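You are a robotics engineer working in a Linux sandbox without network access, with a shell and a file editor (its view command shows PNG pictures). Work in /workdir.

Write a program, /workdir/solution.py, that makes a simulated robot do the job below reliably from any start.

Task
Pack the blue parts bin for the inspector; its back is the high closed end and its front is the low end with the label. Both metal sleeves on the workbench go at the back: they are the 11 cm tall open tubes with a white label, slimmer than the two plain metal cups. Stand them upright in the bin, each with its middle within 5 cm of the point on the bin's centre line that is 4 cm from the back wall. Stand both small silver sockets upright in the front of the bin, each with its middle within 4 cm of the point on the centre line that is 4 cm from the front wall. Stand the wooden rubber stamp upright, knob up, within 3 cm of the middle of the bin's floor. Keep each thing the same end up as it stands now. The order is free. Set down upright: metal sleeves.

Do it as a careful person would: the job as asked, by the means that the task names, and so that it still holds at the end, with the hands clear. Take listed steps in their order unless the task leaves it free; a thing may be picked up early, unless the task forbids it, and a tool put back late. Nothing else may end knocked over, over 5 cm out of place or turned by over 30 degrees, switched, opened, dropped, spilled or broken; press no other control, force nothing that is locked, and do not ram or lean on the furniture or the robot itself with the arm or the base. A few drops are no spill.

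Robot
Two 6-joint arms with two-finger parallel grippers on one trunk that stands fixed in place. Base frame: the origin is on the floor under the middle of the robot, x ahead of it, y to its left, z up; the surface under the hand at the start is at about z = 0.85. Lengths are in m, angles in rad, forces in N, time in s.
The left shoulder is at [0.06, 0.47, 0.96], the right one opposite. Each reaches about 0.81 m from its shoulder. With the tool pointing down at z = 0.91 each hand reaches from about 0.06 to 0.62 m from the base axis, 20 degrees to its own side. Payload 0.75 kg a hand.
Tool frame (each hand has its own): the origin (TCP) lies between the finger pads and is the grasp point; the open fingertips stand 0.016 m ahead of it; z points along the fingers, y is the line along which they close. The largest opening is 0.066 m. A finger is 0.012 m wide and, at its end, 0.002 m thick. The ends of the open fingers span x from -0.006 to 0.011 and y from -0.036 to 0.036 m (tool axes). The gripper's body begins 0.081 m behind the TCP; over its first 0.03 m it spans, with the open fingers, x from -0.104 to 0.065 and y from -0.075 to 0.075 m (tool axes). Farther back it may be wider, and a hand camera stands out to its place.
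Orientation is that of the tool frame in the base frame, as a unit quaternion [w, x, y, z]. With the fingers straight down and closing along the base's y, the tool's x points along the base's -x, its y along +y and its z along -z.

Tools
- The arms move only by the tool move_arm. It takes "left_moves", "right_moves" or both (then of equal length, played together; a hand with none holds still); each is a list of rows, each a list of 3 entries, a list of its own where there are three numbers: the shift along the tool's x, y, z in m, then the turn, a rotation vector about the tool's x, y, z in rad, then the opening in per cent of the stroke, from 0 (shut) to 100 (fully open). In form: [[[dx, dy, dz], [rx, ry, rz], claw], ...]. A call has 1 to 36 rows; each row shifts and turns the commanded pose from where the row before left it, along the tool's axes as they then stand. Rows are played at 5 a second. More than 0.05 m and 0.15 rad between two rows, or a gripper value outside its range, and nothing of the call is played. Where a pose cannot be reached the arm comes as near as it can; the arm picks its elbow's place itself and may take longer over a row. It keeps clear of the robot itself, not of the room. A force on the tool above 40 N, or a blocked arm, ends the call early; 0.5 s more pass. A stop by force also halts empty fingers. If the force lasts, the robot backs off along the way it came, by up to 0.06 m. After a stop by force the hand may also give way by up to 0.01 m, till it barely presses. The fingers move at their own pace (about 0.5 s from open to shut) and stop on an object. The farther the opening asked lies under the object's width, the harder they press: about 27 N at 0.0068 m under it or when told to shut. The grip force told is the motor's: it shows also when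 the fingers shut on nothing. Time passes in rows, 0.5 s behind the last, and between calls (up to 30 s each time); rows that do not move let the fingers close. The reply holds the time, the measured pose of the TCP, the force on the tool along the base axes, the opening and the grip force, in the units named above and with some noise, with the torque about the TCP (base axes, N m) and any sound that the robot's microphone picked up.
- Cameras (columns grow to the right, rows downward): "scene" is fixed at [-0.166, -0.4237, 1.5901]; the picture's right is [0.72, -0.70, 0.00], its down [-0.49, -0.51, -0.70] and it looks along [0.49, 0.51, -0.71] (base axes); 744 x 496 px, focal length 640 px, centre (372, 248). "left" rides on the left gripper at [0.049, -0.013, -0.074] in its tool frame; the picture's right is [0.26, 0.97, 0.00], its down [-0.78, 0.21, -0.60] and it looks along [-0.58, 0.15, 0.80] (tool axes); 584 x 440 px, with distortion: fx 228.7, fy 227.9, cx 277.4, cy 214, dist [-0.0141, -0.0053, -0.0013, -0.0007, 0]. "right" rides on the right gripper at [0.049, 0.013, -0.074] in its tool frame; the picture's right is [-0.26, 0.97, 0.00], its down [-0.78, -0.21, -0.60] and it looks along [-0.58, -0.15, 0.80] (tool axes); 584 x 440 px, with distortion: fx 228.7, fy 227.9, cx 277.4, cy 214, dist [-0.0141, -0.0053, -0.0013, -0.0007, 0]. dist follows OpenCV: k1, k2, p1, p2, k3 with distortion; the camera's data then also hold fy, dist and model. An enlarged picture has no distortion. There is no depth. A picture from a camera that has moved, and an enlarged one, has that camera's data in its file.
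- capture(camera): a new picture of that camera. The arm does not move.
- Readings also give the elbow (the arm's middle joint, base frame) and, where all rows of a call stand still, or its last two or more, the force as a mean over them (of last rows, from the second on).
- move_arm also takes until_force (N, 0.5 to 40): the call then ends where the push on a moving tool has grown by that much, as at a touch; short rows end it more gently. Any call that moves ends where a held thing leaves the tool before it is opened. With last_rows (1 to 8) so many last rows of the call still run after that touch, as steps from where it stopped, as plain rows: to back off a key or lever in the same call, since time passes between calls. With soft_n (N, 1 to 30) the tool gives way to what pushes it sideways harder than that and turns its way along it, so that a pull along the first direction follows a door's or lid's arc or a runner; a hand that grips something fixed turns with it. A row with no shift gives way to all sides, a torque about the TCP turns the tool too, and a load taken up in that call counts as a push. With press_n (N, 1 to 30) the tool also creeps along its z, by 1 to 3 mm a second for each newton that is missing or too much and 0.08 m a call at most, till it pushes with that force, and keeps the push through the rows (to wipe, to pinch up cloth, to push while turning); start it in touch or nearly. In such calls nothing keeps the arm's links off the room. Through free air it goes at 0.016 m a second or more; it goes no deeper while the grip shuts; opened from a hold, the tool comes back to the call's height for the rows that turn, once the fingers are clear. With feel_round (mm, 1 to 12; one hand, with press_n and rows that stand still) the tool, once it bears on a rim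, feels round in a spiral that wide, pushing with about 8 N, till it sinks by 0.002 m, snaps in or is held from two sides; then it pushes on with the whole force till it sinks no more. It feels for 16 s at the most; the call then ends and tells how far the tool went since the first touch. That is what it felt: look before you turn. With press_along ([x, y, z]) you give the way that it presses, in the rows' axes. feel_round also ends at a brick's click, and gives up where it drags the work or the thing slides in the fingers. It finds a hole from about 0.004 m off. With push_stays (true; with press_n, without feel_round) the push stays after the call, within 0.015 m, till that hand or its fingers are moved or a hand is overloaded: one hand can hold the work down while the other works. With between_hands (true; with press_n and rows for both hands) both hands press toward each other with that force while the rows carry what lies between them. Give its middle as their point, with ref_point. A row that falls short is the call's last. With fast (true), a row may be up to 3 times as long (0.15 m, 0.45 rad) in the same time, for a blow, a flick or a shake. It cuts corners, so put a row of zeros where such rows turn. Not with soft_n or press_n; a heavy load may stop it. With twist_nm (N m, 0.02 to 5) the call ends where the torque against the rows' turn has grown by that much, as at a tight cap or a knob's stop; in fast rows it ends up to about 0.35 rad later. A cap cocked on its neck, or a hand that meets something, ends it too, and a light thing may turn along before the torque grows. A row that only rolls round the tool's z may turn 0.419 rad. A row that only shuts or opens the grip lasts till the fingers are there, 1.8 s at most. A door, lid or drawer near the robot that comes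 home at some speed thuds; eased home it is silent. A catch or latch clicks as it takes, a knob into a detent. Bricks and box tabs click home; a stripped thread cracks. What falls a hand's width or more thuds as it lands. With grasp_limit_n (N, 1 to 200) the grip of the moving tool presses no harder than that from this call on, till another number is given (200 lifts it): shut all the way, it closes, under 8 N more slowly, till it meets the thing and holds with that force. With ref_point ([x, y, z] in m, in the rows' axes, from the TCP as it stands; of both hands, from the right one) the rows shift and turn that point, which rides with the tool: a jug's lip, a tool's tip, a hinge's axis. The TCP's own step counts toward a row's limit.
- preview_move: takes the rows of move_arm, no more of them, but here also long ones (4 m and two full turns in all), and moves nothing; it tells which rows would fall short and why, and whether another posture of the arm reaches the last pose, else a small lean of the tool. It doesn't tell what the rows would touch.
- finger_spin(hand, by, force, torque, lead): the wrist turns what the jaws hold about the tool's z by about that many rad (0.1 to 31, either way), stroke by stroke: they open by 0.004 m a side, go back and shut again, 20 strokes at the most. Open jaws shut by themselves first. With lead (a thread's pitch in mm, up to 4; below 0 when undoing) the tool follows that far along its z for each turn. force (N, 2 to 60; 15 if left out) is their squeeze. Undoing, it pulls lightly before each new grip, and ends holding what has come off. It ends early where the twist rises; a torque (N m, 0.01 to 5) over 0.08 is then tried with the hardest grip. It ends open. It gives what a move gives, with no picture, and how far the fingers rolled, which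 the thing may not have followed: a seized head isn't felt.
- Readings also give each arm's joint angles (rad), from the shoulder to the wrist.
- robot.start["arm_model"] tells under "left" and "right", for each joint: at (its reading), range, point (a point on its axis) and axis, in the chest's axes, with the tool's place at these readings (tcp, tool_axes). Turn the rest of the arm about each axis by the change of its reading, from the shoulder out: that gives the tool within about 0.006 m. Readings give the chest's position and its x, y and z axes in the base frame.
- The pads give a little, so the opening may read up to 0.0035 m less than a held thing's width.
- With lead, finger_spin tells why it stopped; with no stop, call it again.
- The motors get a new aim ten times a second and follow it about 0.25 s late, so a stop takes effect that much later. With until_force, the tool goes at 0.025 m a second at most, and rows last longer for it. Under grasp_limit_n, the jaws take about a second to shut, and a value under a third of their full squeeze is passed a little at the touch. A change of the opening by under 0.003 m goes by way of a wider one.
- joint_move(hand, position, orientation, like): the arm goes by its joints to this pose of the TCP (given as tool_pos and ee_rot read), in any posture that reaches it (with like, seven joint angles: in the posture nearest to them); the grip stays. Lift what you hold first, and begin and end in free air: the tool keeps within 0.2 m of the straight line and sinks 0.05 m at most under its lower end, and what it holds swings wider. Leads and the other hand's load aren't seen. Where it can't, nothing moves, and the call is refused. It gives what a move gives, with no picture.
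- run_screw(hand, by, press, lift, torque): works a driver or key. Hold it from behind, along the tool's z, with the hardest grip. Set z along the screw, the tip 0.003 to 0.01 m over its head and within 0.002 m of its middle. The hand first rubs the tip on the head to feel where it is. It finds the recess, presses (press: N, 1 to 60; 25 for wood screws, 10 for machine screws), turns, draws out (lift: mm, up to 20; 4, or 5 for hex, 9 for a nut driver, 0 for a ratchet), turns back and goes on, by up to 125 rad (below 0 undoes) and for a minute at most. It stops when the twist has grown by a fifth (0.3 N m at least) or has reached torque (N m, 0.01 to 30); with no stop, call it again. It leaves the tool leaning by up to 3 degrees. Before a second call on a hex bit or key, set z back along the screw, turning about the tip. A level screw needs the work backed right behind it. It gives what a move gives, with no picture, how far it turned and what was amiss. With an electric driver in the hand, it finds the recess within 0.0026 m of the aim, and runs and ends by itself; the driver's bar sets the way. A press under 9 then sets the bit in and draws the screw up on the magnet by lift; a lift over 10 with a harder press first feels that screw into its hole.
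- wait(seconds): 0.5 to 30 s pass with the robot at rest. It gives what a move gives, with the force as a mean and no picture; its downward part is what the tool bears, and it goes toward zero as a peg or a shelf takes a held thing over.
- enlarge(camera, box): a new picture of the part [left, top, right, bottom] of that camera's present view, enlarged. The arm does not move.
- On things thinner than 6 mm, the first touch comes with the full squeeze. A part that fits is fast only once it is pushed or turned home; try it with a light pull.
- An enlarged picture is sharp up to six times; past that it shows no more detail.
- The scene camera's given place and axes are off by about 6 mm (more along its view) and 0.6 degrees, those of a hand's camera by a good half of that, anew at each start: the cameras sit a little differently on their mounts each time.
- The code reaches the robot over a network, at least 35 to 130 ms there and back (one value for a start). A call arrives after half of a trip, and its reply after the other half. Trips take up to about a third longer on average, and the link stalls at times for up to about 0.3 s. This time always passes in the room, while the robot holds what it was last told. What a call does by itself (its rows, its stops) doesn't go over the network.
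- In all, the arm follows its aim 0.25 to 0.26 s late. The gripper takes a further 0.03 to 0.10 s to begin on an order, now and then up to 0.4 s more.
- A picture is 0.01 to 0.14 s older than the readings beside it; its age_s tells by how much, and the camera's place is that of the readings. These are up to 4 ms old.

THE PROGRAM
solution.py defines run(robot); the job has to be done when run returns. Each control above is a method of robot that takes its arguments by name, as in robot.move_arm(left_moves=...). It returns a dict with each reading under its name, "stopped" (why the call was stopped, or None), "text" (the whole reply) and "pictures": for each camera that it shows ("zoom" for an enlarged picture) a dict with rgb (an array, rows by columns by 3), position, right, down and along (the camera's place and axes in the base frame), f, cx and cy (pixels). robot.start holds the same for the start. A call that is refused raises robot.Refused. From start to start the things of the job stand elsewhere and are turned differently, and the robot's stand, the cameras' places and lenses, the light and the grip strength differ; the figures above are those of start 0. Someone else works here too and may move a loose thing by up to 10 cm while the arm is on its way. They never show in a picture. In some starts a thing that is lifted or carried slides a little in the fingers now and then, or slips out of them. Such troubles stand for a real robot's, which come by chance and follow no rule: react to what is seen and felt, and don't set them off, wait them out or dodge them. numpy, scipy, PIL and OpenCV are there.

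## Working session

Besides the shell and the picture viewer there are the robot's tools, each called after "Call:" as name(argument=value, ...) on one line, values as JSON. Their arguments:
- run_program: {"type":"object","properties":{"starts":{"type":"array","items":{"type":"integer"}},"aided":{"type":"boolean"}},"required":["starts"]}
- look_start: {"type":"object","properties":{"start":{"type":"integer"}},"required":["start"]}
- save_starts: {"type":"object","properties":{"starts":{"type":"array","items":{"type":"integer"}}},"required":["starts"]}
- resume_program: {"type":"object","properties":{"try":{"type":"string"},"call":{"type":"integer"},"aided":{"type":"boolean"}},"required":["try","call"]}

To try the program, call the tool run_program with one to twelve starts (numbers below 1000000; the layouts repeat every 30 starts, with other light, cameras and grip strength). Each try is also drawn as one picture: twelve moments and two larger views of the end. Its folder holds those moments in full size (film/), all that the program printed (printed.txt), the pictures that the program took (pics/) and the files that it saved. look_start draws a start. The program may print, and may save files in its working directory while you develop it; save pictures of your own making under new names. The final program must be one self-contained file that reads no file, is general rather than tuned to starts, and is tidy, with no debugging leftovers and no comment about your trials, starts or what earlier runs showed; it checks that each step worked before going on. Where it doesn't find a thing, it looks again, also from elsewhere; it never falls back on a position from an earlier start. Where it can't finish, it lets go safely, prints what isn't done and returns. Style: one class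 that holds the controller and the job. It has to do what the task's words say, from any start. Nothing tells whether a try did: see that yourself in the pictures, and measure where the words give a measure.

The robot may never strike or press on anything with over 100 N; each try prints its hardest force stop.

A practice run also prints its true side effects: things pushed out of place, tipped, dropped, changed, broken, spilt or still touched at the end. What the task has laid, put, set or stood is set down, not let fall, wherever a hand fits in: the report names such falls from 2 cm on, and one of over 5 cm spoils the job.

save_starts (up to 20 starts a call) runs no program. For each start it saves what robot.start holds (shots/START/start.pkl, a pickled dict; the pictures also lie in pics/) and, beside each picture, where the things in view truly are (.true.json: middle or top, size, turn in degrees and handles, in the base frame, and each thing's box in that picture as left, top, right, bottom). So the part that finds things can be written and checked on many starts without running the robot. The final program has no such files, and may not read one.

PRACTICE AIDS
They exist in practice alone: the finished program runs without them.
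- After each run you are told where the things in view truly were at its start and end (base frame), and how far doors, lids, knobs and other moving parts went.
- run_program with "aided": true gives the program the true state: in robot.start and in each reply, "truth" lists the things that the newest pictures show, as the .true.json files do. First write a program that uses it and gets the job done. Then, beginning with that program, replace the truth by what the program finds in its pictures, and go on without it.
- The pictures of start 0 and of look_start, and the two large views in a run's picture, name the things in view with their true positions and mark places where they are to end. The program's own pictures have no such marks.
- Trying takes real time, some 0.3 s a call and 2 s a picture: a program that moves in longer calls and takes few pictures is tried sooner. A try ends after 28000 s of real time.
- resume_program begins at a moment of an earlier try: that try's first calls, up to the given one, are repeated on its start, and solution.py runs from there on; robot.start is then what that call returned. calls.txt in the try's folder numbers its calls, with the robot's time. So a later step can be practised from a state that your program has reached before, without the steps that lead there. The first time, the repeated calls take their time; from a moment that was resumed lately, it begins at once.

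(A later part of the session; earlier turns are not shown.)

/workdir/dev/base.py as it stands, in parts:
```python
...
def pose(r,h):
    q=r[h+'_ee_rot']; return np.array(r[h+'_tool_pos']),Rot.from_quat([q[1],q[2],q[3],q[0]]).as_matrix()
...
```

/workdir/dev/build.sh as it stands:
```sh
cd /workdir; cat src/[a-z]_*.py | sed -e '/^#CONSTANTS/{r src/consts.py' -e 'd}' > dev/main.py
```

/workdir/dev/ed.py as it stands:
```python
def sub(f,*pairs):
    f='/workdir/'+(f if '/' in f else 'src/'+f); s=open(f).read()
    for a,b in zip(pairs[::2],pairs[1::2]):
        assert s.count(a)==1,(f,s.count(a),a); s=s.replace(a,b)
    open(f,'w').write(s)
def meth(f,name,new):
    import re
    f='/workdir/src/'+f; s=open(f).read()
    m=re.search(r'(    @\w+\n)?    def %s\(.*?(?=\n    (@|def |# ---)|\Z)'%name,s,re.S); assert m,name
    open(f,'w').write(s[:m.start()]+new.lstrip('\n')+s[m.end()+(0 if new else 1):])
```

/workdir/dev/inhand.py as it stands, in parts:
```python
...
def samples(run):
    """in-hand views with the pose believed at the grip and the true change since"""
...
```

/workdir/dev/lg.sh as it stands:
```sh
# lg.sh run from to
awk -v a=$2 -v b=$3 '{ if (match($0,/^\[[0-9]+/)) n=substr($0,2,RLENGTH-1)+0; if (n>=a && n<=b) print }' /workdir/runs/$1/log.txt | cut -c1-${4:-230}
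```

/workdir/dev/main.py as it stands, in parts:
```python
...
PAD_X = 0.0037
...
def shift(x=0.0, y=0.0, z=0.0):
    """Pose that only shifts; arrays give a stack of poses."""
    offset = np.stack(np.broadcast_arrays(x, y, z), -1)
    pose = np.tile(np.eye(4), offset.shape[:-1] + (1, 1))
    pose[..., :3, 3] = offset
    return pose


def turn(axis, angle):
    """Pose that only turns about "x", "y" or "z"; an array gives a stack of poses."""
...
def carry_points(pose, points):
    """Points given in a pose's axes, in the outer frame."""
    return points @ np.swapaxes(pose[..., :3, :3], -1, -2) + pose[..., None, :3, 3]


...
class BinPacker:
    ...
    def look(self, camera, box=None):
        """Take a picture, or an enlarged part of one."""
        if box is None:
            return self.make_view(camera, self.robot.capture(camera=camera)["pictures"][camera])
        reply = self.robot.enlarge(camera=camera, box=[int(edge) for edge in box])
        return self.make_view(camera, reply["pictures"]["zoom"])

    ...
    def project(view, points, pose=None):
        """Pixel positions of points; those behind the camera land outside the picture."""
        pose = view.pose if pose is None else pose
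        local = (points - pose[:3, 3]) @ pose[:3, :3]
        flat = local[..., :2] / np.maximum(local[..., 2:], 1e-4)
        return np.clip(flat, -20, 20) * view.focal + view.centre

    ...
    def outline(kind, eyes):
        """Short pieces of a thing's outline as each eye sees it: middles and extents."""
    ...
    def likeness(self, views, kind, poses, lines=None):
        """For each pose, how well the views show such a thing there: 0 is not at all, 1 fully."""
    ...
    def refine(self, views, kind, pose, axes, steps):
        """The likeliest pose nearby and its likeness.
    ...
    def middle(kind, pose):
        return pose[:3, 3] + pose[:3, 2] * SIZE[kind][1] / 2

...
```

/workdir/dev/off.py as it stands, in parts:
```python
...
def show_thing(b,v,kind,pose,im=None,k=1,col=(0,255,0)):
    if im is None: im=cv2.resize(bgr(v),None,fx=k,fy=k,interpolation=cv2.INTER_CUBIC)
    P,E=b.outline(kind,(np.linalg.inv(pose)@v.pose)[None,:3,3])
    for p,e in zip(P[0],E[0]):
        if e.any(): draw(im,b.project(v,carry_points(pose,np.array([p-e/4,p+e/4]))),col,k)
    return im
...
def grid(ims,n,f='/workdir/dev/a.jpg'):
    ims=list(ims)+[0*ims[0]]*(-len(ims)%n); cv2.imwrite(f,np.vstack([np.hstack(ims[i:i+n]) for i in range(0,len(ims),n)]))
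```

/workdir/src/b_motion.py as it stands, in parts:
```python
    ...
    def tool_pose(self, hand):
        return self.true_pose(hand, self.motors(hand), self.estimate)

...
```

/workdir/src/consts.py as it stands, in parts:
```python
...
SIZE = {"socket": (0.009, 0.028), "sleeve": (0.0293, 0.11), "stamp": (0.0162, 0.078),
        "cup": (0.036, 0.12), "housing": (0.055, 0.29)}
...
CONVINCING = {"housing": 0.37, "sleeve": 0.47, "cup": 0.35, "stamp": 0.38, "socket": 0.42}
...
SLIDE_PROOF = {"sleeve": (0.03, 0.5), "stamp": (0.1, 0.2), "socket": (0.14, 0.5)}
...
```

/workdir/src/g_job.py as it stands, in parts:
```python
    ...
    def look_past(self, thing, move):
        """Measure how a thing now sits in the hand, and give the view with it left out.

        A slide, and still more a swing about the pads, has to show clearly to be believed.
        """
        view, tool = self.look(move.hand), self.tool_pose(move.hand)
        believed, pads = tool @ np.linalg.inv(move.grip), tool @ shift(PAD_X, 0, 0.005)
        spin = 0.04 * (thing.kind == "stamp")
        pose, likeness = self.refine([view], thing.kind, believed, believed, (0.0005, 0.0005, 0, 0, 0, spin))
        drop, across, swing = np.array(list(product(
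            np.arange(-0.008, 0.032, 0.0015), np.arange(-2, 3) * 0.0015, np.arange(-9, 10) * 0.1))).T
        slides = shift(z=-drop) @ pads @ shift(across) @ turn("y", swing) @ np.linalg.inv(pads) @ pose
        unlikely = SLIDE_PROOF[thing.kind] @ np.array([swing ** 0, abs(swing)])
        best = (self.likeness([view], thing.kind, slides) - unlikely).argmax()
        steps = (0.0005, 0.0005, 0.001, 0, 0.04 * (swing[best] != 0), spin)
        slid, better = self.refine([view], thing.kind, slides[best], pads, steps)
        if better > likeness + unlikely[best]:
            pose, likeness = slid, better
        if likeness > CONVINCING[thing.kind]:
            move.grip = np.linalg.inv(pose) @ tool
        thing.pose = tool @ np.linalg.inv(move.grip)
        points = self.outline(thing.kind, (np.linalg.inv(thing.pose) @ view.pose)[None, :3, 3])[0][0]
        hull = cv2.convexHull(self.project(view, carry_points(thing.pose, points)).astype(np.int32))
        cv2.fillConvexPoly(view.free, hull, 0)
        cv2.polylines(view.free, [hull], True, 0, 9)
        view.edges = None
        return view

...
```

```bash
cd /workdir; sh dev/lg.sh 018_start61 229 300 170 | grep -v "search\| lift \|lower True 0\.[01]"; echo; sh dev/lg.sh 018_start87 300 340 250 | grep -v "search"
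```

```text
[229 t325] ** laid sleeve
[235 t333]  review 0.46 stamp(349,-82,893) err(-0,-5,0) T0 | 0.54 socket(305,-83,868) err(-1,1,0) T0
[244 t344]   close sleeve(391,181,879) tilt90 err(-1,-0,0) T90 0.85 0.58 0.78
[244 t344]   ends 0.00
[244 t344]  examine True (392,181,879) sleeve(391,181,879) tilt90 err(-1,-0,0) T90 False
[244 t344] ** find_again True sleeve(391,181,879) tilt90 err(-1,-0,0) T90
[244 t344] PLAN sleeve left cost 19.3 pitch 40 to bin(45,-34) up 1
[246 t354]  review 
[249 t356]  review 
[252 t359]  review 0.80 sleeve(393,183,879) tilt90 err(0,2,0) T90
[256 t364]  lower True 0 (-1,0,0)(0,0,0)(-1,0,-1)(-1,0,-1) [-20.2, 7.8, 2.8] -0.8
[257 t365]  gap 0 -> 58.0 [-20.2, 7.8, 2.8] foot -12 tilt 90
[265 t381]  in hand (-0,-0,-0) 0 deg sleeve(400,-92,1071) tilt9 err(-2,4,-1) T167
[265 t381]  bin True 0.76 [40] (0,1,4)
[265 t381]  review 0.71 socket(313,-35,868) err(-0,-0,0) T0
[265 t381] replan sleeve left cost 3.6 pitch 40 to bin(45,-34) up 1
[271 t388]  in hand (1,-0,0) 0 deg sleeve(407,-103,945) err(-1,3,-1) T176
[275 t392]  lower True -0.012 (0,-1,-2)(-1,-1,-1)(0,-1,-2)(0,-2,3) [13.3, -17.1, 10.5] 6.8
[277 t394]  gap 66 -> 66.0 [-0.7, 3.9, 3.9] foot 3 tilt 177
[281 t398]  review 0.91 sleeve(407,-108,909) err(-1,-0,0) T180 | 0.67 stamp(351,-78,893) err(1,-3,0) T0 | 0.76 socket(314,-37,868) err(1,-3,0) T0
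[293 t413]   close sleeve(408,-108,909) err(-1,0,0) T180 0.84 0.83
[293 t413]   close sleeve(430,-92,883) tilt90 err(21,16,-26) T180 0.38 0.00
[293 t413]   ends 0.06
[293 t413]  examine True (407,-108,909) sleeve(408,-108,909) err(-1,0,0) T180 False
[293 t413] PLAN sleeve right cost 4.4 pitch 22 to bin(45,34) up 1
[295 t421]  review 0.78 sleeve(385,-319,905) err(1,-1,0) T0
[298 t424]  review 0.86 sleeve(384,-320,905) err(0,-2,0) T0

[302 t443]  review 0.83 sleeve(397,106,905) err(-5,1,0) T0
[304 t446]  lower True 0.105 (1,0,3)(0,0,3) [2.1, -3.2, 7.5] 2.9
[305 t446]  review 0.89 sleeve(398,106,905) err(-4,1,0) T0
[307 t449]  lower True 0.058 (1,-1,1)(0,0,0) [2.1, -1.1, 8.6] 3.8
[308 t449]  review 0.90 sleeve(398,106,905) err(-5,1,0) T0
[313 t455]  lower True 0 (-1,-1,0)(0,0,0)(2,1,0)(1,0,-1)(-1,-1,1) [2.7, -3.3, 7.2] 3.3
[314 t456]  gap 0 -> 59.3 [2.7, -3.3, 7.2] foot 0 tilt 0
[319 t464]  lift True (-3,1,-13)(-1,1,-4)(1,2,-4)(0,0,-1)(1,1,1)
[321 t466]  in hand (0,-0,0) 0 deg sleeve(387,-58,1072) tilt12 err(-9,10,33) T15
[321 t466]  bin True 0.72 [55] (-1,1,9)
[321 t466]  review 
[321 t466] replan sleeve left cost 4.8 pitch 35 to bin(45,-34) up 1
[326 t473]  lower True 0.035 (0,0,2)(-3,-1,4)(2,1,-2)(1,0,0)(0,0,0) [-12.6, 29.6, -4.5] -2.5
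[327 t473] **  in hand (-12,5,-35) 8 deg sleeve(388,-67,909) tilt7 err(15,-5,-2) T3
[333 t480]  lower True -0.012 (0,-1,-7)(1,-1,0)(1,-1,-2)(1,0,2)(2,0,7)(1,0,7) [11.2, -27.6, 9.8] 5.3
[335 t482]  gap 66 -> 65.9 [-9.6, 26.6, -3.4] foot 3 tilt 5
[338 t486]  lift True (1,-1,-8)(1,-2,-17)(1,-1,-8)
[339 t486]  review 0.85 sleeve(477,-343,905) err(6,-15,0) T0 | 0.55 sleeve(399,-77,909) err(14,-7,0) T0 | 0.00 stamp(348,-117,893) err(0,0,0) T0 | 0.08 socket(345,-160,868) err(-5,2,0) T0 | 0.16 socket(292,-134,868) err(-2,5,0) T0
[339 t486] ** lost stamp(348,-117,893) err(0,0,0) T0
[339 t486] ** lost socket(350,-161,868) err(-1,0,0) T0
[339 t486] ** lost socket(296,-139,868) err(2,-0,0) T0
```

```bash
cd /workdir && cat dev/inhand.py; sh dev/lg.sh 018_start87 298 301 250; ls runs/018_start87/state* | tr '\n' ' '
```

```text
from off import *
import main
def samples(run):
    """in-hand views with the pose believed at the grip and the true change since"""
    L=load(run); S=sorted(int(f.split('_')[-1][:-4]) for f in glob.glob(run+'/state_*.pkl')); out=[]
    b=None; op={'left':100,'right':100}; held=None; TT={}
    for i,(n,kw,r) in enumerate(L):
        TT.update(things(r.get('truth',[])))
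        if b is not None:
            if n=='move_arm':
                b.readings=r; h='left' if 'left_moves' in kw else 'right'; o=kw[h+'_moves'][-1][2]
                if o==0 and op[h]>0:
                    tool=b.tool_pose(h); t=min(b.parts,key=lambda t:np.linalg.norm((t.pose-tool)[:2,3])); held=(t.kind,np.linalg.inv(t.pose)@tool)
                    c=min(TT[NAME[t.kind]],key=lambda c:np.linalg.norm(c['centre']-tool[:3,3])); rel0=(c['centre']-tool[:3,3])@tool[:3,:3]; t.found=False
                if o>0: held=None
                op[h]=o
            elif n=='capture' and kw['camera'] in HANDS:
                v=b.make_view(kw['camera'],r['pictures'][kw['camera']])
                if held is None: b.review([v])
                elif b.gap(h)>.008:
                    tool=b.tool_pose(h); c=min(TT[NAME[held[0]]],key=lambda c:np.linalg.norm(c['centre']-tool[:3,3]))
                    out.append(SimpleNamespace(b=b,view=v,kind=held[0],grip=held[1],tool=tool,hand=h,name='%s:%d'%(run[5:],i),slide=tool[:3,:3]@((c['centre']-tool[:3,3])@tool[:3,:3]-rel0),tilt=c['tilt'],gap=b.gap(h)))
        if i in S and held is None:
            b=BinPacker.__new__(BinPacker); b.__dict__.update(pickle.load(open(f'{run}/state_{i}.pkl','rb'))); b.readings=[q for _,_,q in L[:i+1] if 'time' in q][-1]
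    return out
if __name__=='__main__':
    X=[s for a in sys.argv[1:] for run in sorted(glob.glob('runs/%s*'%a)) for s in samples(run)]
    pickle.dump(X,open('/tmp/inhand.pkl','wb'))
    for s in X:
        if s.kind=='stamp': print(s.name,s.kind,np.round(s.slide*1e3),s.tilt,'gap %.1f'%(s.gap*1e3))
[299 t433]  lift True (0,-1,1)(0,-2,7)
[299 t433] PLAN sleeve left cost 7.6 pitch 35 to bin(45,-34) up 1
runs/018_start87/state_126.pkl runs/018_start87/state_166.pkl runs/018_start87/state_197.pkl runs/018_start87/state_220.pkl runs/018_start87/state_258.pkl runs/018_start87/state_299.pkl runs/018_start87/state_341.pkl runs/018_start87/state_357.pkl runs/018_start87/state_372.pkl runs/018_start87/state_387.pkl runs/018_start87/state_429.pkl runs/018_start87/state_44.pkl runs/018_start87/state_444.pkl runs/018_start87/state_459.pkl runs/018_start87/state_474.pkl runs/018_start87/state_514.pkl runs/018_start87/state_528.pkl runs/018_start87/state_85.pkl 
```

```bash
cd /workdir && cat > dev/t31.py <<'EOF'
from inhand import *
X=[s for s in samples('runs/018_start87') if s.name.endswith(('321','327'))]; ims=[]
for s in X:
    b=s.b; pose=s.tool@np.linalg.inv(s.grip); print(s.name,s.slide*1e3,s.tilt,s.gap, s.grip[:3,3]*1e3)
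    pads=s.tool@shift(PAD_X,0,.005)
    drop,across,swing=np.array(list(product(np.arange(-0.008,0.05,0.0015),np.arange(-8,9)*0.0015,np.arange(-9,10)*0.05))).T
    slides=shift(z=-drop)@pads@shift(across)@turn('y',swing)@np.linalg.inv(pads)@pose
    l=b.likeness([s.view],s.kind,slides); print('believed',b.likeness([s.view],s.kind,pose[None])[0].round(2))
    for i in np.argsort(-l)[:4]: print('  %.2f drop %.0f across %.0f swing %.2f'%(l[i],drop[i]*1e3,across[i]*1e3,swing[i]))
    im=show_thing(b,s.view,s.kind,pose); ims.append(show_thing(b,s.view,s.kind,slides[l.argmax()],im,col=(0,0,255)))
grid(ims,2)
EOF
python dev/t31.py
```

```text
018_start87:321 [  5.1  -8.8 -33.7] 15 0.058 [-6.4  0.9 88.7]
believed 0.01
  0.60 drop 17 across -3 swing -0.45
  0.60 drop 20 across -3 swing -0.45
  0.59 drop 19 across -3 swing -0.45
  0.58 drop 19 across -2 swing -0.40
018_start87:327 [ -2.1  -2.5 -33.5] 3 0.0578 [-6.4  0.9 88.7]
believed -0.03
  0.91 drop 34 across 0 swing -0.15
  0.91 drop 37 across 2 swing -0.10
  0.91 drop 35 across 0 swing -0.15
  0.91 drop 37 across 3 swing -0.05
```

View /workdir/dev/a.jpg

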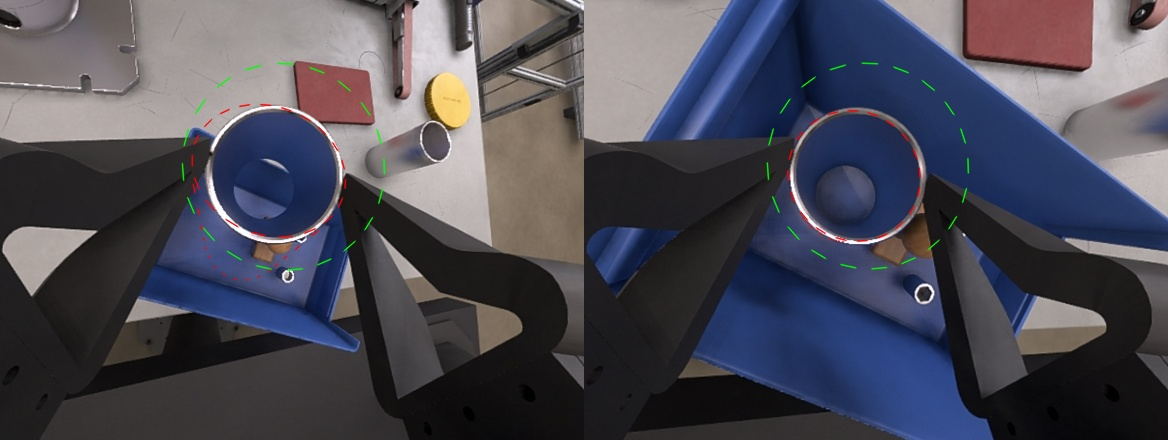

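```bash
cd /workdir/dev && python - <<'EOF'
from ed import *
sub('g_job.py','''        drop, across, swing = np.array(list(product(
            np.arange(-0.008, 0.032, 0.0015), np.arange(-2, 3) * 0.0015, np.arange(-9, 10) * 0.1))).T
        slides = shift(z=-drop) @ pads @ shift(across) @ turn("y", swing) @ np.linalg.inv(pads) @ pose
''','''        drop, across, swing = np.array(list(product(
            np.arange(-0.008, 0.045, 0.0015), range(-3, 4), np.arange(-9, 10) * 0.1))).T
        slides = (pads @ shift(across * (0.0012 + 0.05 * drop), 0, drop) @ turn("y", swing)
                  @ np.linalg.inv(pads) @ pose)
''','''        believed, pads = tool @ np.linalg.inv(move.grip), tool @ shift(PAD_X, 0, 0.005)
''','''        believed = tool @ np.linalg.inv(move.grip)
        pads = tool @ shift(PAD_X, 0, 0.005) @ turn("y", np.arctan2(-tool[2, 0], -tool[2, 2]))
''')
EOF
cd ..; sh dev/build.sh; cat > dev/t32.py <<'EOF'
from inhand import *
def one(run):
    o=[]
    for s in samples(run):
        b=s.b; b.look=lambda h:s.view; b.tool_pose=lambda h:s.tool; t=SimpleNamespace(kind=s.kind); m=SimpleNamespace(hand=s.hand,grip=s.grip)
        l0=b.likeness([s.view],s.kind,(s.tool@np.linalg.inv(s.grip))[None])[0]; free=s.view.free.copy()
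        b.look_past(t,m); s.view.free=free; l1=b.likeness([s.view],s.kind,t.pose[None])[0]
        d=b.middle(s.kind,t.pose)-b.middle(s.kind,s.tool@np.linalg.inv(s.grip))
        o.append((s.name,s.kind,s.slide,d,s.tilt,np.degrees(np.arccos(np.clip(t.pose[2,2],-1,1))),l0,l1))
    return o
if __name__=='__main__':
    from multiprocessing import Pool
    R=[x for o in Pool(2).map(one,[r for a in sys.argv[1:] for r in sorted(glob.glob('runs/%s*'%a)) if r not in('runs/017_start3','runs/017_start33','runs/017_start0')],1) for x in o]
    print(len(R))
    for n,k,sl,d,tt,t,l0,l1 in R:
        if np.linalg.norm(sl)>.007 or np.linalg.norm(d-sl)>.005 or min(abs(tt-t),abs(180-tt-t))>7 or l1<CONVINCING[k]: print(n,k,'true',(sl*1e3).round(),tt,'est',(d*1e3).round(),'%.0f  %.2f>%.2f'%(t,l0,l1))
EOF
time python dev/t32.py 014 017 018
```

```text
462
014_start12:145 socket true [-0.  2.  0.] 1 est [ 2. -2. -3.] 9  0.44>0.77
014_start17:64 socket true [ 4. -4. -1.] 15 est [ 1. -1. -0.] 1  0.59>0.68
014_start17:70 socket true [ 3. -5. -1.] 15 est [ 3. -1.  2.] 6  0.43>0.82
014_start17:243 stamp true [-3. -2.  0.] 9 est [ 1. -7.  1.] 14  -0.04>0.79
014_start17:335 sleeve true [  1.  -1. -10.] 4 est [ 2.  0. -8.] 8  0.19>0.73
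014_start18:189 socket true [-0.  1. -1.] 20 est [ 1. -0.  4.] 17  0.63>0.84
014_start2:64 socket true [0. 1. 1.] 1 est [ 1. -6. -4.] 7  0.36>0.77
014_start27:317 sleeve true [ 0. -3. -0.] 1 est [-3.  1. -4.] 1  0.59>0.93
014_start3:265 sleeve true [  2.   0. -10.] 10 est [ 2.  1. -6.] 10  0.44>0.89
014_start3:271 sleeve true [  0.  -2. -13.] 3 est [ -0.  -2. -11.] 2  0.16>0.83
014_start3:280 sleeve true [  0.  -1. -12.] 0 est [  1.  -2. -11.] 1  0.29>0.72
014_start3:286 sleeve true [  2.   0. -13.] 10 est [  2.   0. -11.] 11  0.26>0.83
014_start3:292 sleeve true [ -0.  -1. -12.] 2 est [ -0.  -3. -13.] 1  0.16>0.70
014_start34:73 socket true [-0.  5. -1.] 1 est [ 1. -0.  0.] 0  0.80>0.88
014_start34:107 socket true [-2.  9.  1.] 1 est [1. 0. 0.] 0  0.71>0.75
014_start34:113 socket true [-3. 10.  1.] 1 est [ 0.  0. -0.] 0  0.77>0.80
014_start34:193 stamp true [ 0. -6.  3.] 5 est [ 3. -4.  2.] 6  0.15>0.72
014_start34:226 stamp true [-14.   1.  -1.] 3 est [ 0. -0. -0.] 3  0.84>0.87
014_start34:232 stamp true [-15.   1.  -1.] 1 est [ 0. -0. -0.] 0  0.89>0.90
014_start34:303 sleeve true [1. 2. 0.] 10 est [ 0.  0. -5.] 10  0.67>0.86
014_start51:230 sleeve true [ 1. -3. -0.] 2 est [-2.  1. -2.] 2  0.59>0.91
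014_start51:236 sleeve true [ 1. -2. -0.] 0 est [-2.  6. -1.] 4  0.47>0.94
014_start59:275 sleeve true [ 0. -5. -1.] 3 est [-3.  0. -1.] 2  0.30>0.78
014_start59:281 sleeve true [ 0. -4. -0.] 2 est [-3. -0. -1.] 0  0.23>0.78
014_start7:291 sleeve true [3. 2. 0.] 1 est [-11.  -2.  -4.] 11  0.31>0.72
017_start1:104 socket true [-0.  8. -1.] 1 est [0. 1. 0.] 0  0.73>0.84
017_start1:110 socket true [-0.  6. -1.] 0 est [ 1. -0. -0.] 0  0.70>0.82
017_start2:200 stamp true [-3. -2.  2.] 13 est [  1.  -3. -27.] 12  0.00>0.67
017_start2:206 stamp true [-3. -2.  1.] 14 est [-1.  4. -8.] 19  0.00>0.77
017_start2:351 sleeve true [  0.  -2. -11.] 89 est [  1.  -2. -11.] 89  0.01>0.86
017_start2:357 sleeve true [  0.  -1. -11.] 90 est [  7.  -2. -41.] 90  -0.03>0.63
017_start34:118 socket true [ 0.  7. -0.] 1 est [ 1. -0. -0.] 0  0.86>0.88
017_start34:152 socket true [-6. 11. -0.] 1 est [ 1.  1. -0.] 0  0.63>0.83
017_start34:158 socket true [-7. 11.  0.] 1 est [ 0.  1. -0.] 0  0.61>0.71
017_start34:239 socket true [-6. 11.  1.] 0 est [ 2. -0. -0.] 1  0.58>0.64
017_start34:245 socket true [-7. 10.  0.] 1 est [2. 0. 0.] 0  0.67>0.70
017_start34:357 stamp true [-13.  -0.  -0.] 1 est [ 2. -0.  0.] 2  0.78>0.89
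017_start34:359 stamp true [-14.   1.  -0.] 3 est [ 2. -0.  0.] 3  0.75>0.88
017_start34:365 stamp true [-15.   1.   0.] 1 est [ 1. -1. -0.] 0  0.76>0.88
017_start37:250 stamp true [3. 4. 2.] 6 est [-2.  2. -0.] 5  0.07>0.76
017_start4:99 socket true [-4. -6. -2.] 91 est [ 0. -1. -0.] 91  0.55>0.63
017_start4:105 socket true [-5. -6. -2.] 90 est [-0.  1. -1.] 90  0.32>0.69
017_start4:139 socket true [-11.  -3.   6.] 1 est [-0. -0.  0.] 1  0.89>0.90
017_start4:145 socket true [-10.  -3.   6.] 1 est [-1. -0. -0.] 0  0.76>0.77
017_start4:179 socket true [-8. -3.  0.] 1 est [-1.  1. -0.] 1  0.48>0.67
017_start4:185 socket true [-9. -3.  1.] 1 est [0. 1. 0.] 0  0.65>0.70
017_start4:247 socket true [-6.  9. -0.] 3 est [0. 1. 0.] 1  0.82>0.87
017_start4:253 socket true [-7.  9. -1.] 2 est [-0.  1. -0.] 0  0.80>0.85
017_start4:288 socket true [-1.  8. -1.] 1 est [0. 2. 0.] 0  0.56>0.80
017_start4:294 socket true [-1.  8.  0.] 1 est [-0.  2.  0.] 0  0.36>0.76
017_start4:366 stamp true [2. 5. 0.] 3 est [ 1. -1.  0.] 1  0.49>0.83
017_start5:346 sleeve true [1. 1. 1.] 1 est [ 0. -1. -4.] 1  0.63>0.87
017_start6:149 stamp true [ 5. -3.  4.] 4 est [ 0. -4.  0.] 1  0.13>0.88
017_start6:219 sleeve true [-5. -1. -0.] 4 est [ 0. -0. -2.] 4  0.85>0.94
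017_start6:221 sleeve true [-6. -0. -1.] 8 est [ 1.  0. -2.] 8  0.61>0.94
017_start6:227 sleeve true [-6. -0. -1.] 0 est [ 0. -1.  0.] 0  0.62>0.92
017_start7:65 socket true [ 0. -4.  1.] 11 est [ 6. -1. -2.] 10  0.38>0.73
017_start7:148 socket true [ 3. -6.  0.] 1 est [ 0.  1. -0.] 1  0.79>0.86
017_start7:154 socket true [ 3. -6.  0.] 1 est [0. 0. 0.] 0  0.77>0.82
018_start3:185 stamp true [ 4. -6.  4.] 3 est [ 1. -4. -1.] 4  0.37>0.73
018_start3:187 stamp true [-0. -4.  5.] 4 est [ -0.   1. -29.] 5  0.18>0.60
018_start3:227 stamp true [ 3. -3.  1.] 4 est [-2.  1. -0.] 6  0.41>0.78
018_start3:233 stamp true [ 3. -3.  1.] 3 est [-1.  1.  0.] 0  0.55>0.83
018_start61:105 socket true [-3.  8. -1.] 1 est [0. 0. 0.] 0  0.77>0.80
018_start61:111 socket true [-3.  7. -1.] 0 est [-0.  0.  0.] 0  0.76>0.77
018_start61:143 socket true [ 0. -0.  0.] 0 est [ 1. -5. -1.] 0  0.56>0.78
018_start61:265 sleeve true [-7. -3.  5.] 167 est [ 1. -3. -2.] 9  0.83>0.93
018_start61:271 sleeve true [-7. -4.  5.] 176 est [ 0. -1.  0.] 0  0.90>0.93
018_start62:191 stamp true [-3. -4. -1.] 1 est [-1.  1.  0.] 1  0.50>0.80
018_start69:271 stamp true [-3. -3. -1.] 1 est [1. 0. 0.] 1  0.71>0.82
018_start69:345 sleeve true [1. 1. 0.] 1 est [-1.  1. -5.] 1  0.52>0.91
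018_start71:103 socket true [-4.  5.  2.] 9 est [-0.  0. -0.] 9  0.58>0.62
018_start71:109 socket true [-3.  5.  1.] 0 est [-0. -1.  0.] 0  0.57>0.62
018_start71:265 sleeve true [-6. -2. -4.] 1 est [-2.  2. -0.] 0  0.34>0.90
018_start71:271 sleeve true [-6. -2. -5.] 1 est [-1.  1.  0.] 0  0.41>0.90
018_start71:305 sleeve true [ -4. -12.  -0.] 2 est [ 0. -1.  0.] 2  0.67>0.92
018_start71:307 sleeve true [ -2. -11.  -0.] 2 est [-3.  1. -2.] 6  0.59>0.93
018_start71:313 sleeve true [-2. -9. -1.] 0 est [-0. -0. -2.] 1  0.77>0.94
018_start71:346 sleeve true [-13.   4.  -0.] 1 est [ 2.  2. -1.] 5  0.62>0.86
018_start71:349 sleeve true [ -4. -15.   2.] 4 est [ 0. -0.  0.] 4  0.77>0.80
018_start71:355 sleeve true [ -4. -14.   1.] 2 est [ 0. -2. -0.] 1  0.74>0.84
018_start75:211 socket true [-3. -1.  1.] 2 est [ 2.  1. -0.] 2  0.58>0.79
018_start75:217 socket true [-3. -2.  1.] 0 est [ 1.  2. -0.] 1  0.49>0.67
018_start82:126 socket true [-1. -1.  1.] 1 est [-4.  4. -2.] 0  0.20>0.68
018_start84:101 socket true [1. 2. 2.] 1 est [-1.  0.  7.] 0  0.65>0.85
018_start84:103 socket true [2. 2. 2.] 1 est [-1.  0.  8.] 1  0.55>0.83
018_start84:105 socket true [2. 2. 2.] 1 est [-1.  1.  8.] 1  0.57>0.85
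018_start84:153 socket true [2. 2. 2.] 3 est [ 1. -0.  8.] 1  0.44>0.89
018_start84:160 socket true [2. 2. 2.] 3 est [1. 0. 8.] 0  0.36>0.86
018_start87:240 stamp true [ 8.  6. -1.] 4 est [ 4. -2. -5.] 0  0.44>0.81
018_start87:246 stamp true [ 8.  6. -1.] 4 est [ 5. -1. -5.] 2  0.45>0.77
018_start87:321 sleeve true [  5.  -9. -34.] 15 est [  6.  -7. -33.] 12  0.01>0.93
018_start87:327 sleeve true [ -2.  -3. -34.] 3 est [  2.  -1. -37.] 2  -0.03>0.92
real	1m2.485s
user	1m52.767s
sys	0m2.990s
```

```bash
cd /workdir && cat > dev/t33.py <<'EOF'
from inhand import *
ims=[]
for a in sys.argv[1:]:
    run,n=a.split(':')
    for s in samples('runs/'+run):
        if s.name.split(':')[1] in n.split(','):
            b=s.b; b.look=lambda h:s.view; b.tool_pose=lambda h:s.tool; t=SimpleNamespace(kind=s.kind); m=SimpleNamespace(hand=s.hand,grip=s.grip)
            b.look_past(t,m); im=show_thing(b,s.view,s.kind,s.tool@np.linalg.inv(s.grip)); im=show_thing(b,s.view,s.kind,t.pose,im,col=(0,0,255)); ims.append(im[20:380,100:480])
grid(ims,3)
EOF
python dev/t33.py 017_start2:200,206,357 018_start3:187 018_start84:101 014_start7:291
```

```text
(no output)
```

View /workdir/dev/a.jpg

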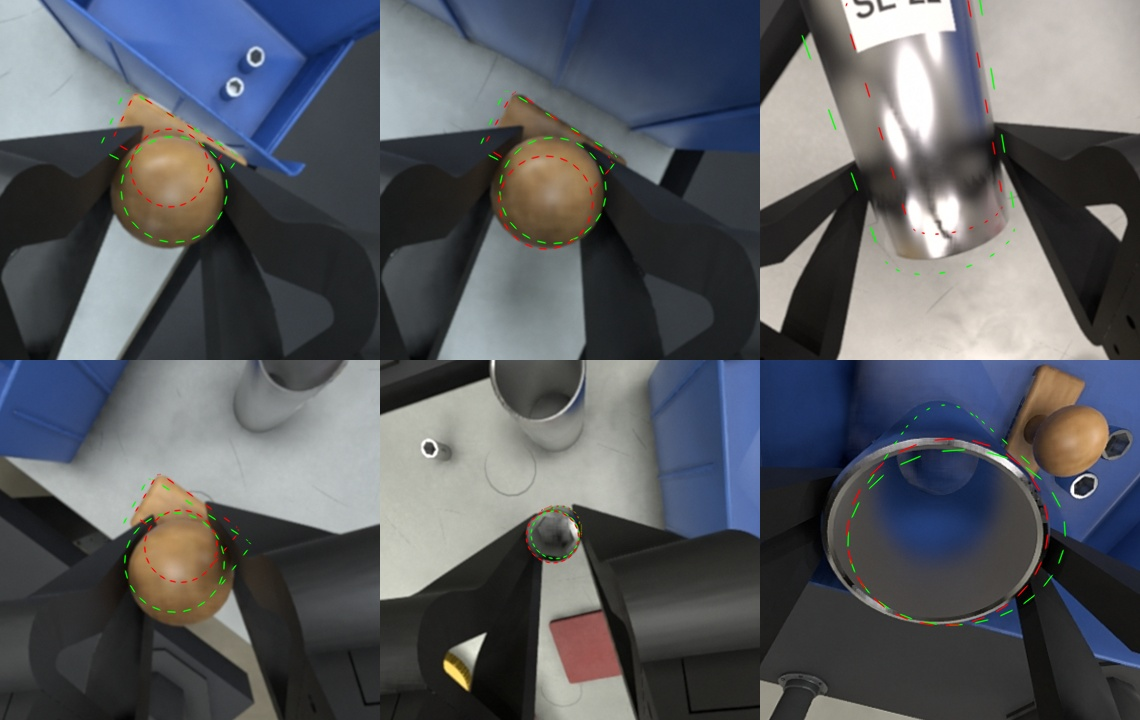

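```bash
cd /workdir/dev && python - <<'EOF'
from ed import *
meth('g_job.py','look_past','''
    def fit_in_hand(self, view, kind, tool, believed):
        """The pose of a held thing, and its likeness.

        A slide or a swing between the pads has to show the more clearly the farther it goes.
        """
        pads = tool @ shift(PAD_X, 0, 0.005) @ turn("y", np.arctan2(-tool[2, 0], -tool[2, 2]))
        ball = 0.04 * (kind == "stamp")
        start, likeness = self.refine([view], kind, believed, believed, (0.0005, 0.0005, 0, 0, 0, ball))
        from_pads = np.linalg.inv(pads) @ start

        def proof(poses):
            slide = np.linalg.inv(pads) @ poses @ np.linalg.inv(from_pads)
            least, per_swing = SLIDE_PROOF[kind]
            sunk = slide[..., 2, 3]
            return least + per_swing * abs(slide[..., 0, 2]) + np.maximum(5 * sunk, -30 * sunk)

        across, swing, drop = np.array(list(product(
            range(-3, 4), np.arange(-9, 10) * 0.1, np.arange(4) * 0.0015))).T
        fits = [(likeness, start, likeness)]
        for depth in np.arange(-0.003, 0.04, 0.006):
            poses = (pads @ shift(across * (0.0012 + 0.05 * depth), 0, depth + drop)
                     @ turn("y", swing) @ from_pads)
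            best = (self.likeness([view], kind, poses) - proof(poses)).argmax()
            steps = (0.0005, 0.0007, 0.001, ball, 0.04 if swing[best] else ball, ball)
            pose, likeness = self.refine([view], kind, poses[best], pads, steps)
            fits.append((likeness - proof(pose), pose, likeness))
        return max(fits, key=lambda fit: fit[0])[1:]

    def look_past(self, thing, move):
        """Measure how a thing now sits in the hand, and give the view with it left out."""
        view, tool = self.look(move.hand), self.tool_pose(move.hand)
        pose, likeness = self.fit_in_hand(view, thing.kind, tool, tool @ np.linalg.inv(move.grip))
        if likeness > CONVINCING[thing.kind]:
            move.grip = np.linalg.inv(pose) @ tool
        thing.pose = tool @ np.linalg.inv(move.grip)
        points = self.outline(thing.kind, (np.linalg.inv(thing.pose) @ view.pose)[None, :3, 3])[0][0]
        hull = cv2.convexHull(self.project(view, carry_points(thing.pose, points)).astype(np.int32))
        cv2.fillConvexPoly(view.free, hull, 0)
        cv2.polylines(view.free, [hull], True, 0, 9)
        view.edges = None
        return view
''')
sub('dev/t32.py',"if np.linalg.norm(sl)>.007 or np.linalg.norm(d-sl)>.005 or","if abs(sl[2])>.007 or abs(d-sl)[2]>.004 or np.linalg.norm(d)>.006 or")
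EOF
cd ..; sh dev/build.sh; time python dev/t32.py 012 013 014 017 018
```

```text
561
012_start0:65 socket true [-0. -0. -1.] 13 est [0. 0. 0.] 13  0.22>0.22
012_start0:144 stamp true [ -0.  -3. -10.] 12 est [ 1. -4. -9.] 12  0.45>0.83
012_start0:150 stamp true [ -3.  -1. -10.] 2 est [  0.  -1. -10.] 2  0.41>0.85
012_start0:166 stamp true [ -1.  -4. -10.] 14 est [  1.  -5. -12.] 14  0.18>0.84
012_start0:172 stamp true [ -2.  -2. -10.] 4 est [  1.  -3. -11.] 5  0.29>0.89
012_start2:104 socket true [  0.  -2. -15.] 2 est [ -1.  -1. -10.] 1  0.22>0.75
012_start3:228 stamp true [  2.  -3. -13.] 3 est [  0.  -2. -15.] 3  0.28>0.88
012_start3:230 stamp true [13. 12. -8.] 45 est [  1.  -2. -23.] 6  0.21>0.63
012_start3:232 stamp true [15. 11. -8.] 46 est [ -3.  -6. -11.] 24  0.11>0.73
012_start3:238 stamp true [15. 12. -8.] 46 est [  0.  -4. -16.] 11  0.14>0.70
014_start17:64 socket true [ 4. -4. -1.] 15 est [ 1. -1. -0.] 1  0.59>0.68
014_start17:70 socket true [ 3. -5. -1.] 15 est [ 3. -1.  1.] 6  0.43>0.81
014_start17:241 stamp true [-2. -3.  0.] 9 est [ 6. -5. -1.] 13  0.16>0.85
014_start17:243 stamp true [-3. -2.  0.] 9 est [ 3. -8.  2.] 20  -0.04>0.89
014_start17:335 sleeve true [  1.  -1. -10.] 4 est [ 2.  0. -8.] 8  0.19>0.73
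014_start18:191 socket true [-1.  1. -0.] 2 est [ 1.  5. -4.] 5  0.43>0.81
014_start2:200 sleeve true [ 2.  0. -5.] 6 est [ 2. -1. -7.] 5  0.57>0.94
014_start3:265 sleeve true [  2.   0. -10.] 10 est [ 2.  1. -6.] 10  0.44>0.89
014_start3:271 sleeve true [  0.  -2. -13.] 3 est [ -0.  -2. -11.] 2  0.16>0.83
014_start3:280 sleeve true [  0.  -1. -12.] 0 est [  1.  -2. -11.] 1  0.29>0.72
014_start3:286 sleeve true [  2.   0. -13.] 10 est [  2.   1. -11.] 12  0.26>0.86
014_start3:292 sleeve true [ -0.  -1. -12.] 2 est [ -0.  -6. -15.] 4  0.16>0.75
014_start34:303 sleeve true [1. 2. 0.] 10 est [ 0. -0. -5.] 10  0.67>0.86
014_start7:285 sleeve true [3. 3. 0.] 12 est [-10.   1.  -3.] 14  0.35>0.87
014_start7:291 sleeve true [3. 2. 0.] 1 est [-12.   1.  -4.] 11  0.31>0.89
017_start2:200 stamp true [-3. -2.  2.] 13 est [-2.  3. -6.] 18  0.00>0.77
017_start2:351 sleeve true [  0.  -2. -11.] 89 est [  1.  -2. -11.] 89  0.01>0.86
017_start2:357 sleeve true [  0.  -1. -11.] 90 est [-0. -1. -9.] 87  -0.03>0.80
017_start4:139 socket true [-11.  -3.   6.] 1 est [-0. -0.  0.] 1  0.89>0.90
017_start4:145 socket true [-10.  -3.   6.] 1 est [-1. -0. -0.] 0  0.76>0.77
017_start5:346 sleeve true [1. 1. 1.] 1 est [-0. -0. -5.] 1  0.63>0.93
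017_start6:143 stamp true [ 4. -3.  4.] 3 est [-1. -4. -0.] 3  0.10>0.79
017_start6:149 stamp true [ 5. -3.  4.] 4 est [ 2. -3. -1.] 5  0.13>0.87
017_start6:265 sleeve true [-1.  1. -4.] 3 est [ 2.  1. -6.] 4  0.42>0.87
018_start3:185 stamp true [ 4. -6.  4.] 3 est [ 2. -3. -0.] 5  0.37>0.81
018_start3:187 stamp true [-0. -4.  5.] 4 est [ 0. -4. -1.] 8  0.18>0.80
018_start3:194 stamp true [-1. -3.  5.] 5 est [-1. -4. -1.] 7  0.20>0.83
018_start61:265 sleeve true [-7. -3.  5.] 167 est [ 1. -0.  0.] 9  0.83>0.90
018_start61:271 sleeve true [-7. -4.  5.] 176 est [ 0. -1.  0.] 0  0.90>0.93
018_start71:265 sleeve true [-6. -2. -4.] 1 est [-1.  0. -0.] 0  0.34>0.87
018_start71:271 sleeve true [-6. -2. -5.] 1 est [-1.  1.  0.] 0  0.41>0.90
018_start87:246 stamp true [ 8.  6. -1.] 4 est [ 4. -1. -5.] 2  0.45>0.81
018_start87:321 sleeve true [  5.  -9. -34.] 15 est [  6.  -7. -33.] 12  0.01>0.93
018_start87:327 sleeve true [ -2.  -3. -34.] 3 est [  2.  -2. -32.] 2  -0.03>0.92
real	2m17.015s
user	4m14.715s
sys	0m3.694s
```

```bash
cd /workdir/dev && python - <<'EOF'
from ed import *
sub('g_job.py','''        ball = 0.04 * (kind == "stamp")
        start, likeness = self.refine([view], kind, believed, believed, (0.0005, 0.0005, 0, 0, 0, ball))
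''','''        ball, play = 0.04 * (kind == "stamp"), 0.05 * SIZE[kind][0]
        start, likeness = self.refine([view], kind, believed, believed, (play, play, 0, 0, 0, ball))
''')
EOF
cd ..; sh dev/build.sh; time python dev/t32.py 012 013 014 017 018 | awk '{print}' > /tmp/o2; grep -c . /tmp/o2; grep "sleeve\|start17\|start2:" /tmp/o2
```

```text
41
012_start2:104 socket true [  0.  -2. -15.] 2 est [ -1.  -0. -11.] 1  0.22>0.75
014_start17:64 socket true [ 4. -4. -1.] 15 est [ 1. -1. -0.] 1  0.59>0.68
014_start17:70 socket true [ 3. -5. -1.] 15 est [ 3. -1.  1.] 6  0.43>0.81
014_start17:241 stamp true [-2. -3.  0.] 9 est [ 6. -4. -1.] 13  0.16>0.85
014_start17:335 sleeve true [  1.  -1. -10.] 4 est [-1.  1. -9.] 3  0.19>0.67
014_start2:200 sleeve true [ 2.  0. -5.] 6 est [ 2. -2. -7.] 5  0.57>0.94
014_start3:265 sleeve true [  2.   0. -10.] 10 est [ 2.  1. -6.] 10  0.44>0.89
014_start3:271 sleeve true [  0.  -2. -13.] 3 est [ -0.  -2. -11.] 2  0.16>0.83
014_start3:280 sleeve true [  0.  -1. -12.] 0 est [ 2.  2. -8.] 3  0.29>0.75
014_start3:286 sleeve true [  2.   0. -13.] 10 est [  3.  -0. -11.] 11  0.26>0.79
014_start3:292 sleeve true [ -0.  -1. -12.] 2 est [ 2.  3. -9.] 3  0.16>0.73
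014_start7:285 sleeve true [3. 3. 0.] 12 est [-8.  1. -4.] 12  0.35>0.87
017_start2:200 stamp true [-3. -2.  2.] 13 est [-2.  4. -7.] 18  0.00>0.77
017_start2:351 sleeve true [  0.  -2. -11.] 89 est [-1. -1. -8.] 89  0.01>0.90
017_start2:357 sleeve true [  0.  -1. -11.] 90 est [-2. -1. -7.] 96  -0.03>0.84
017_start6:265 sleeve true [-1.  1. -4.] 3 est [ 2.  1. -6.] 4  0.42>0.87
018_start61:265 sleeve true [-7. -3.  5.] 167 est [ 1. -0.  0.] 9  0.83>0.90
018_start61:271 sleeve true [-7. -4.  5.] 176 est [ 1. -3.  0.] 0  0.90>0.92
018_start71:271 sleeve true [-6. -2. -5.] 1 est [-1.  1.  0.] 0  0.41>0.90
018_start87:321 sleeve true [  5.  -9. -34.] 15 est [  6.  -7. -33.] 12  0.01>0.93
018_start87:327 sleeve true [ -2.  -3. -34.] 3 est [  2.  -2. -32.] 2  -0.03>0.92
real	2m17.894s
user	4m22.584s
sys	0m2.969s
```

```bash
cd /workdir && grep "PLAN\|replan" runs/018_start73/log.txt | cut -c1-110 | head -16; grep "PLAN" runs/018_start3/log.txt | cut -c1-110;  sh dev/lg.sh 018_start62 169 345 200 | grep "PLAN\|bin True\|lower True -0.012"
```

```text
[44 t71] PLAN socket left cost 14.8 pitch -20 to (300,90) up 1
[65 t119] replan socket left cost 24.4 pitch -20 to (300,90) up 1
[84 t145] PLAN socket right cost 3.9 pitch -14 to bin(-56,-28) up 1
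[84 t145] PLAN socket right cost 3.9 pitch -14 to bin(-56,-28) up 1
[127 t206] PLAN socket right cost 1.6 pitch -9 to bin(-56,-21) up 1
[147 t238] replan socket right cost 1.5 pitch -9 to bin(-56,-21) up 1
[165 t260] PLAN stamp left cost 18.8 pitch 0 to (300,90) up 1
[186 t297] replan stamp left cost 28.8 pitch -0 to (300,90) up 1
[205 t322] PLAN stamp right cost 17.6 pitch -20 to (330,-300) up 1
[226 t362] replan stamp right cost 25.3 pitch -20 to (330,-300) up 1
[245 t386] PLAN stamp right cost 15.1 pitch 0 to (330,-300) up 1
[265 t419] replan stamp right cost 25.0 pitch 0 to (330,-300) up 1
[284 t443] PLAN stamp right cost 15.1 pitch 0 to (330,-300) up 1
[304 t477] replan stamp right cost 25.0 pitch -0 to (330,-300) up 1
[323 t501] PLAN stamp right cost 15.1 pitch 0 to (330,-300) up 1
[343 t530] replan stamp right cost 25.0 pitch 0 to (330,-300) up 1
[44 t71] PLAN socket left cost 14.5 pitch 13 to (300,60) up 1
[84 t144] PLAN socket right cost 2.6 pitch -9 to bin(-56,21) up 1
[84 t144] PLAN socket right cost 2.6 pitch -9 to bin(-56,21) up 1
[126 t206] PLAN socket right cost 62.0 pitch -110 to (353,-318) up 0
[126 t206] PLAN socket right cost 2.3 pitch -14 to bin(-56,28) up 1
[164 t258] PLAN socket right cost 61.0 pitch -110 to (337,-348) up 0
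[164 t258] PLAN stamp right cost 10.1 pitch 22 to bin(-8,11) up 1
[207 t327] PLAN socket right cost 67.9 pitch -110 to (288,83) up 0
[207 t327] PLAN stamp right cost 1.6 pitch 0 to bin(-8,11) up 1
[245 t381] PLAN sleeve right cost 8.7 pitch -20 to bin(45,34) up 1
[288 t435] PLAN sleeve right cost 5.4 pitch 0 to bin(45,-34) up 1
[313 t474] PLAN sleeve right cost 5.4 pitch 0 to bin(45,-34) up 1
[169 t265] PLAN stamp left cost 30.5 pitch 35 to (300,30) up 1
[202 t317]  lower True -0.012 (0,1,-1)(1,0,1)(1,0,1)(0,-1,2)(1,-1,6) [1.1, -0.4, 11.4] 5.3
[210 t326] PLAN stamp left cost 6.3 pitch 22 to bin(-8,-11) up 1
[230 t350]  bin True 0.75 [71] (-0,3,-4)
[240 t362]  lower True -0.012 (1,0,1)(-1,1,-3)(-1,0,-1)(1,-2,2) [7.0, -14.1, 7.0] 4.8
[248 t372] PLAN sleeve left cost 7.6 pitch -35 to bin(45,-34) up 1
[268 t399]  bin True 0.62 [11] (0,-0,-3)
[278 t411]  lower True -0.012 (-1,0,0)(-1,0,-2)(1,-1,4)(2,-2,2) [11.5, -21.4, 9.0] 6.1
[286 t420] PLAN sleeve right cost 4.9 pitch -27 to bin(45,34) up 1
[307 t448]  bin True 0.83 [25] (0,-0,5)
[318 t460]  lower True -0.012 (0,0,0)(0,0,-1)(-2,1,1)(0,0,2)(1,1,6) [0.5, 0.8, 12.1] 5.6
[340 t492]  bin True 0.82 [100, 124, 80, 148] (-1,-2,1)
```

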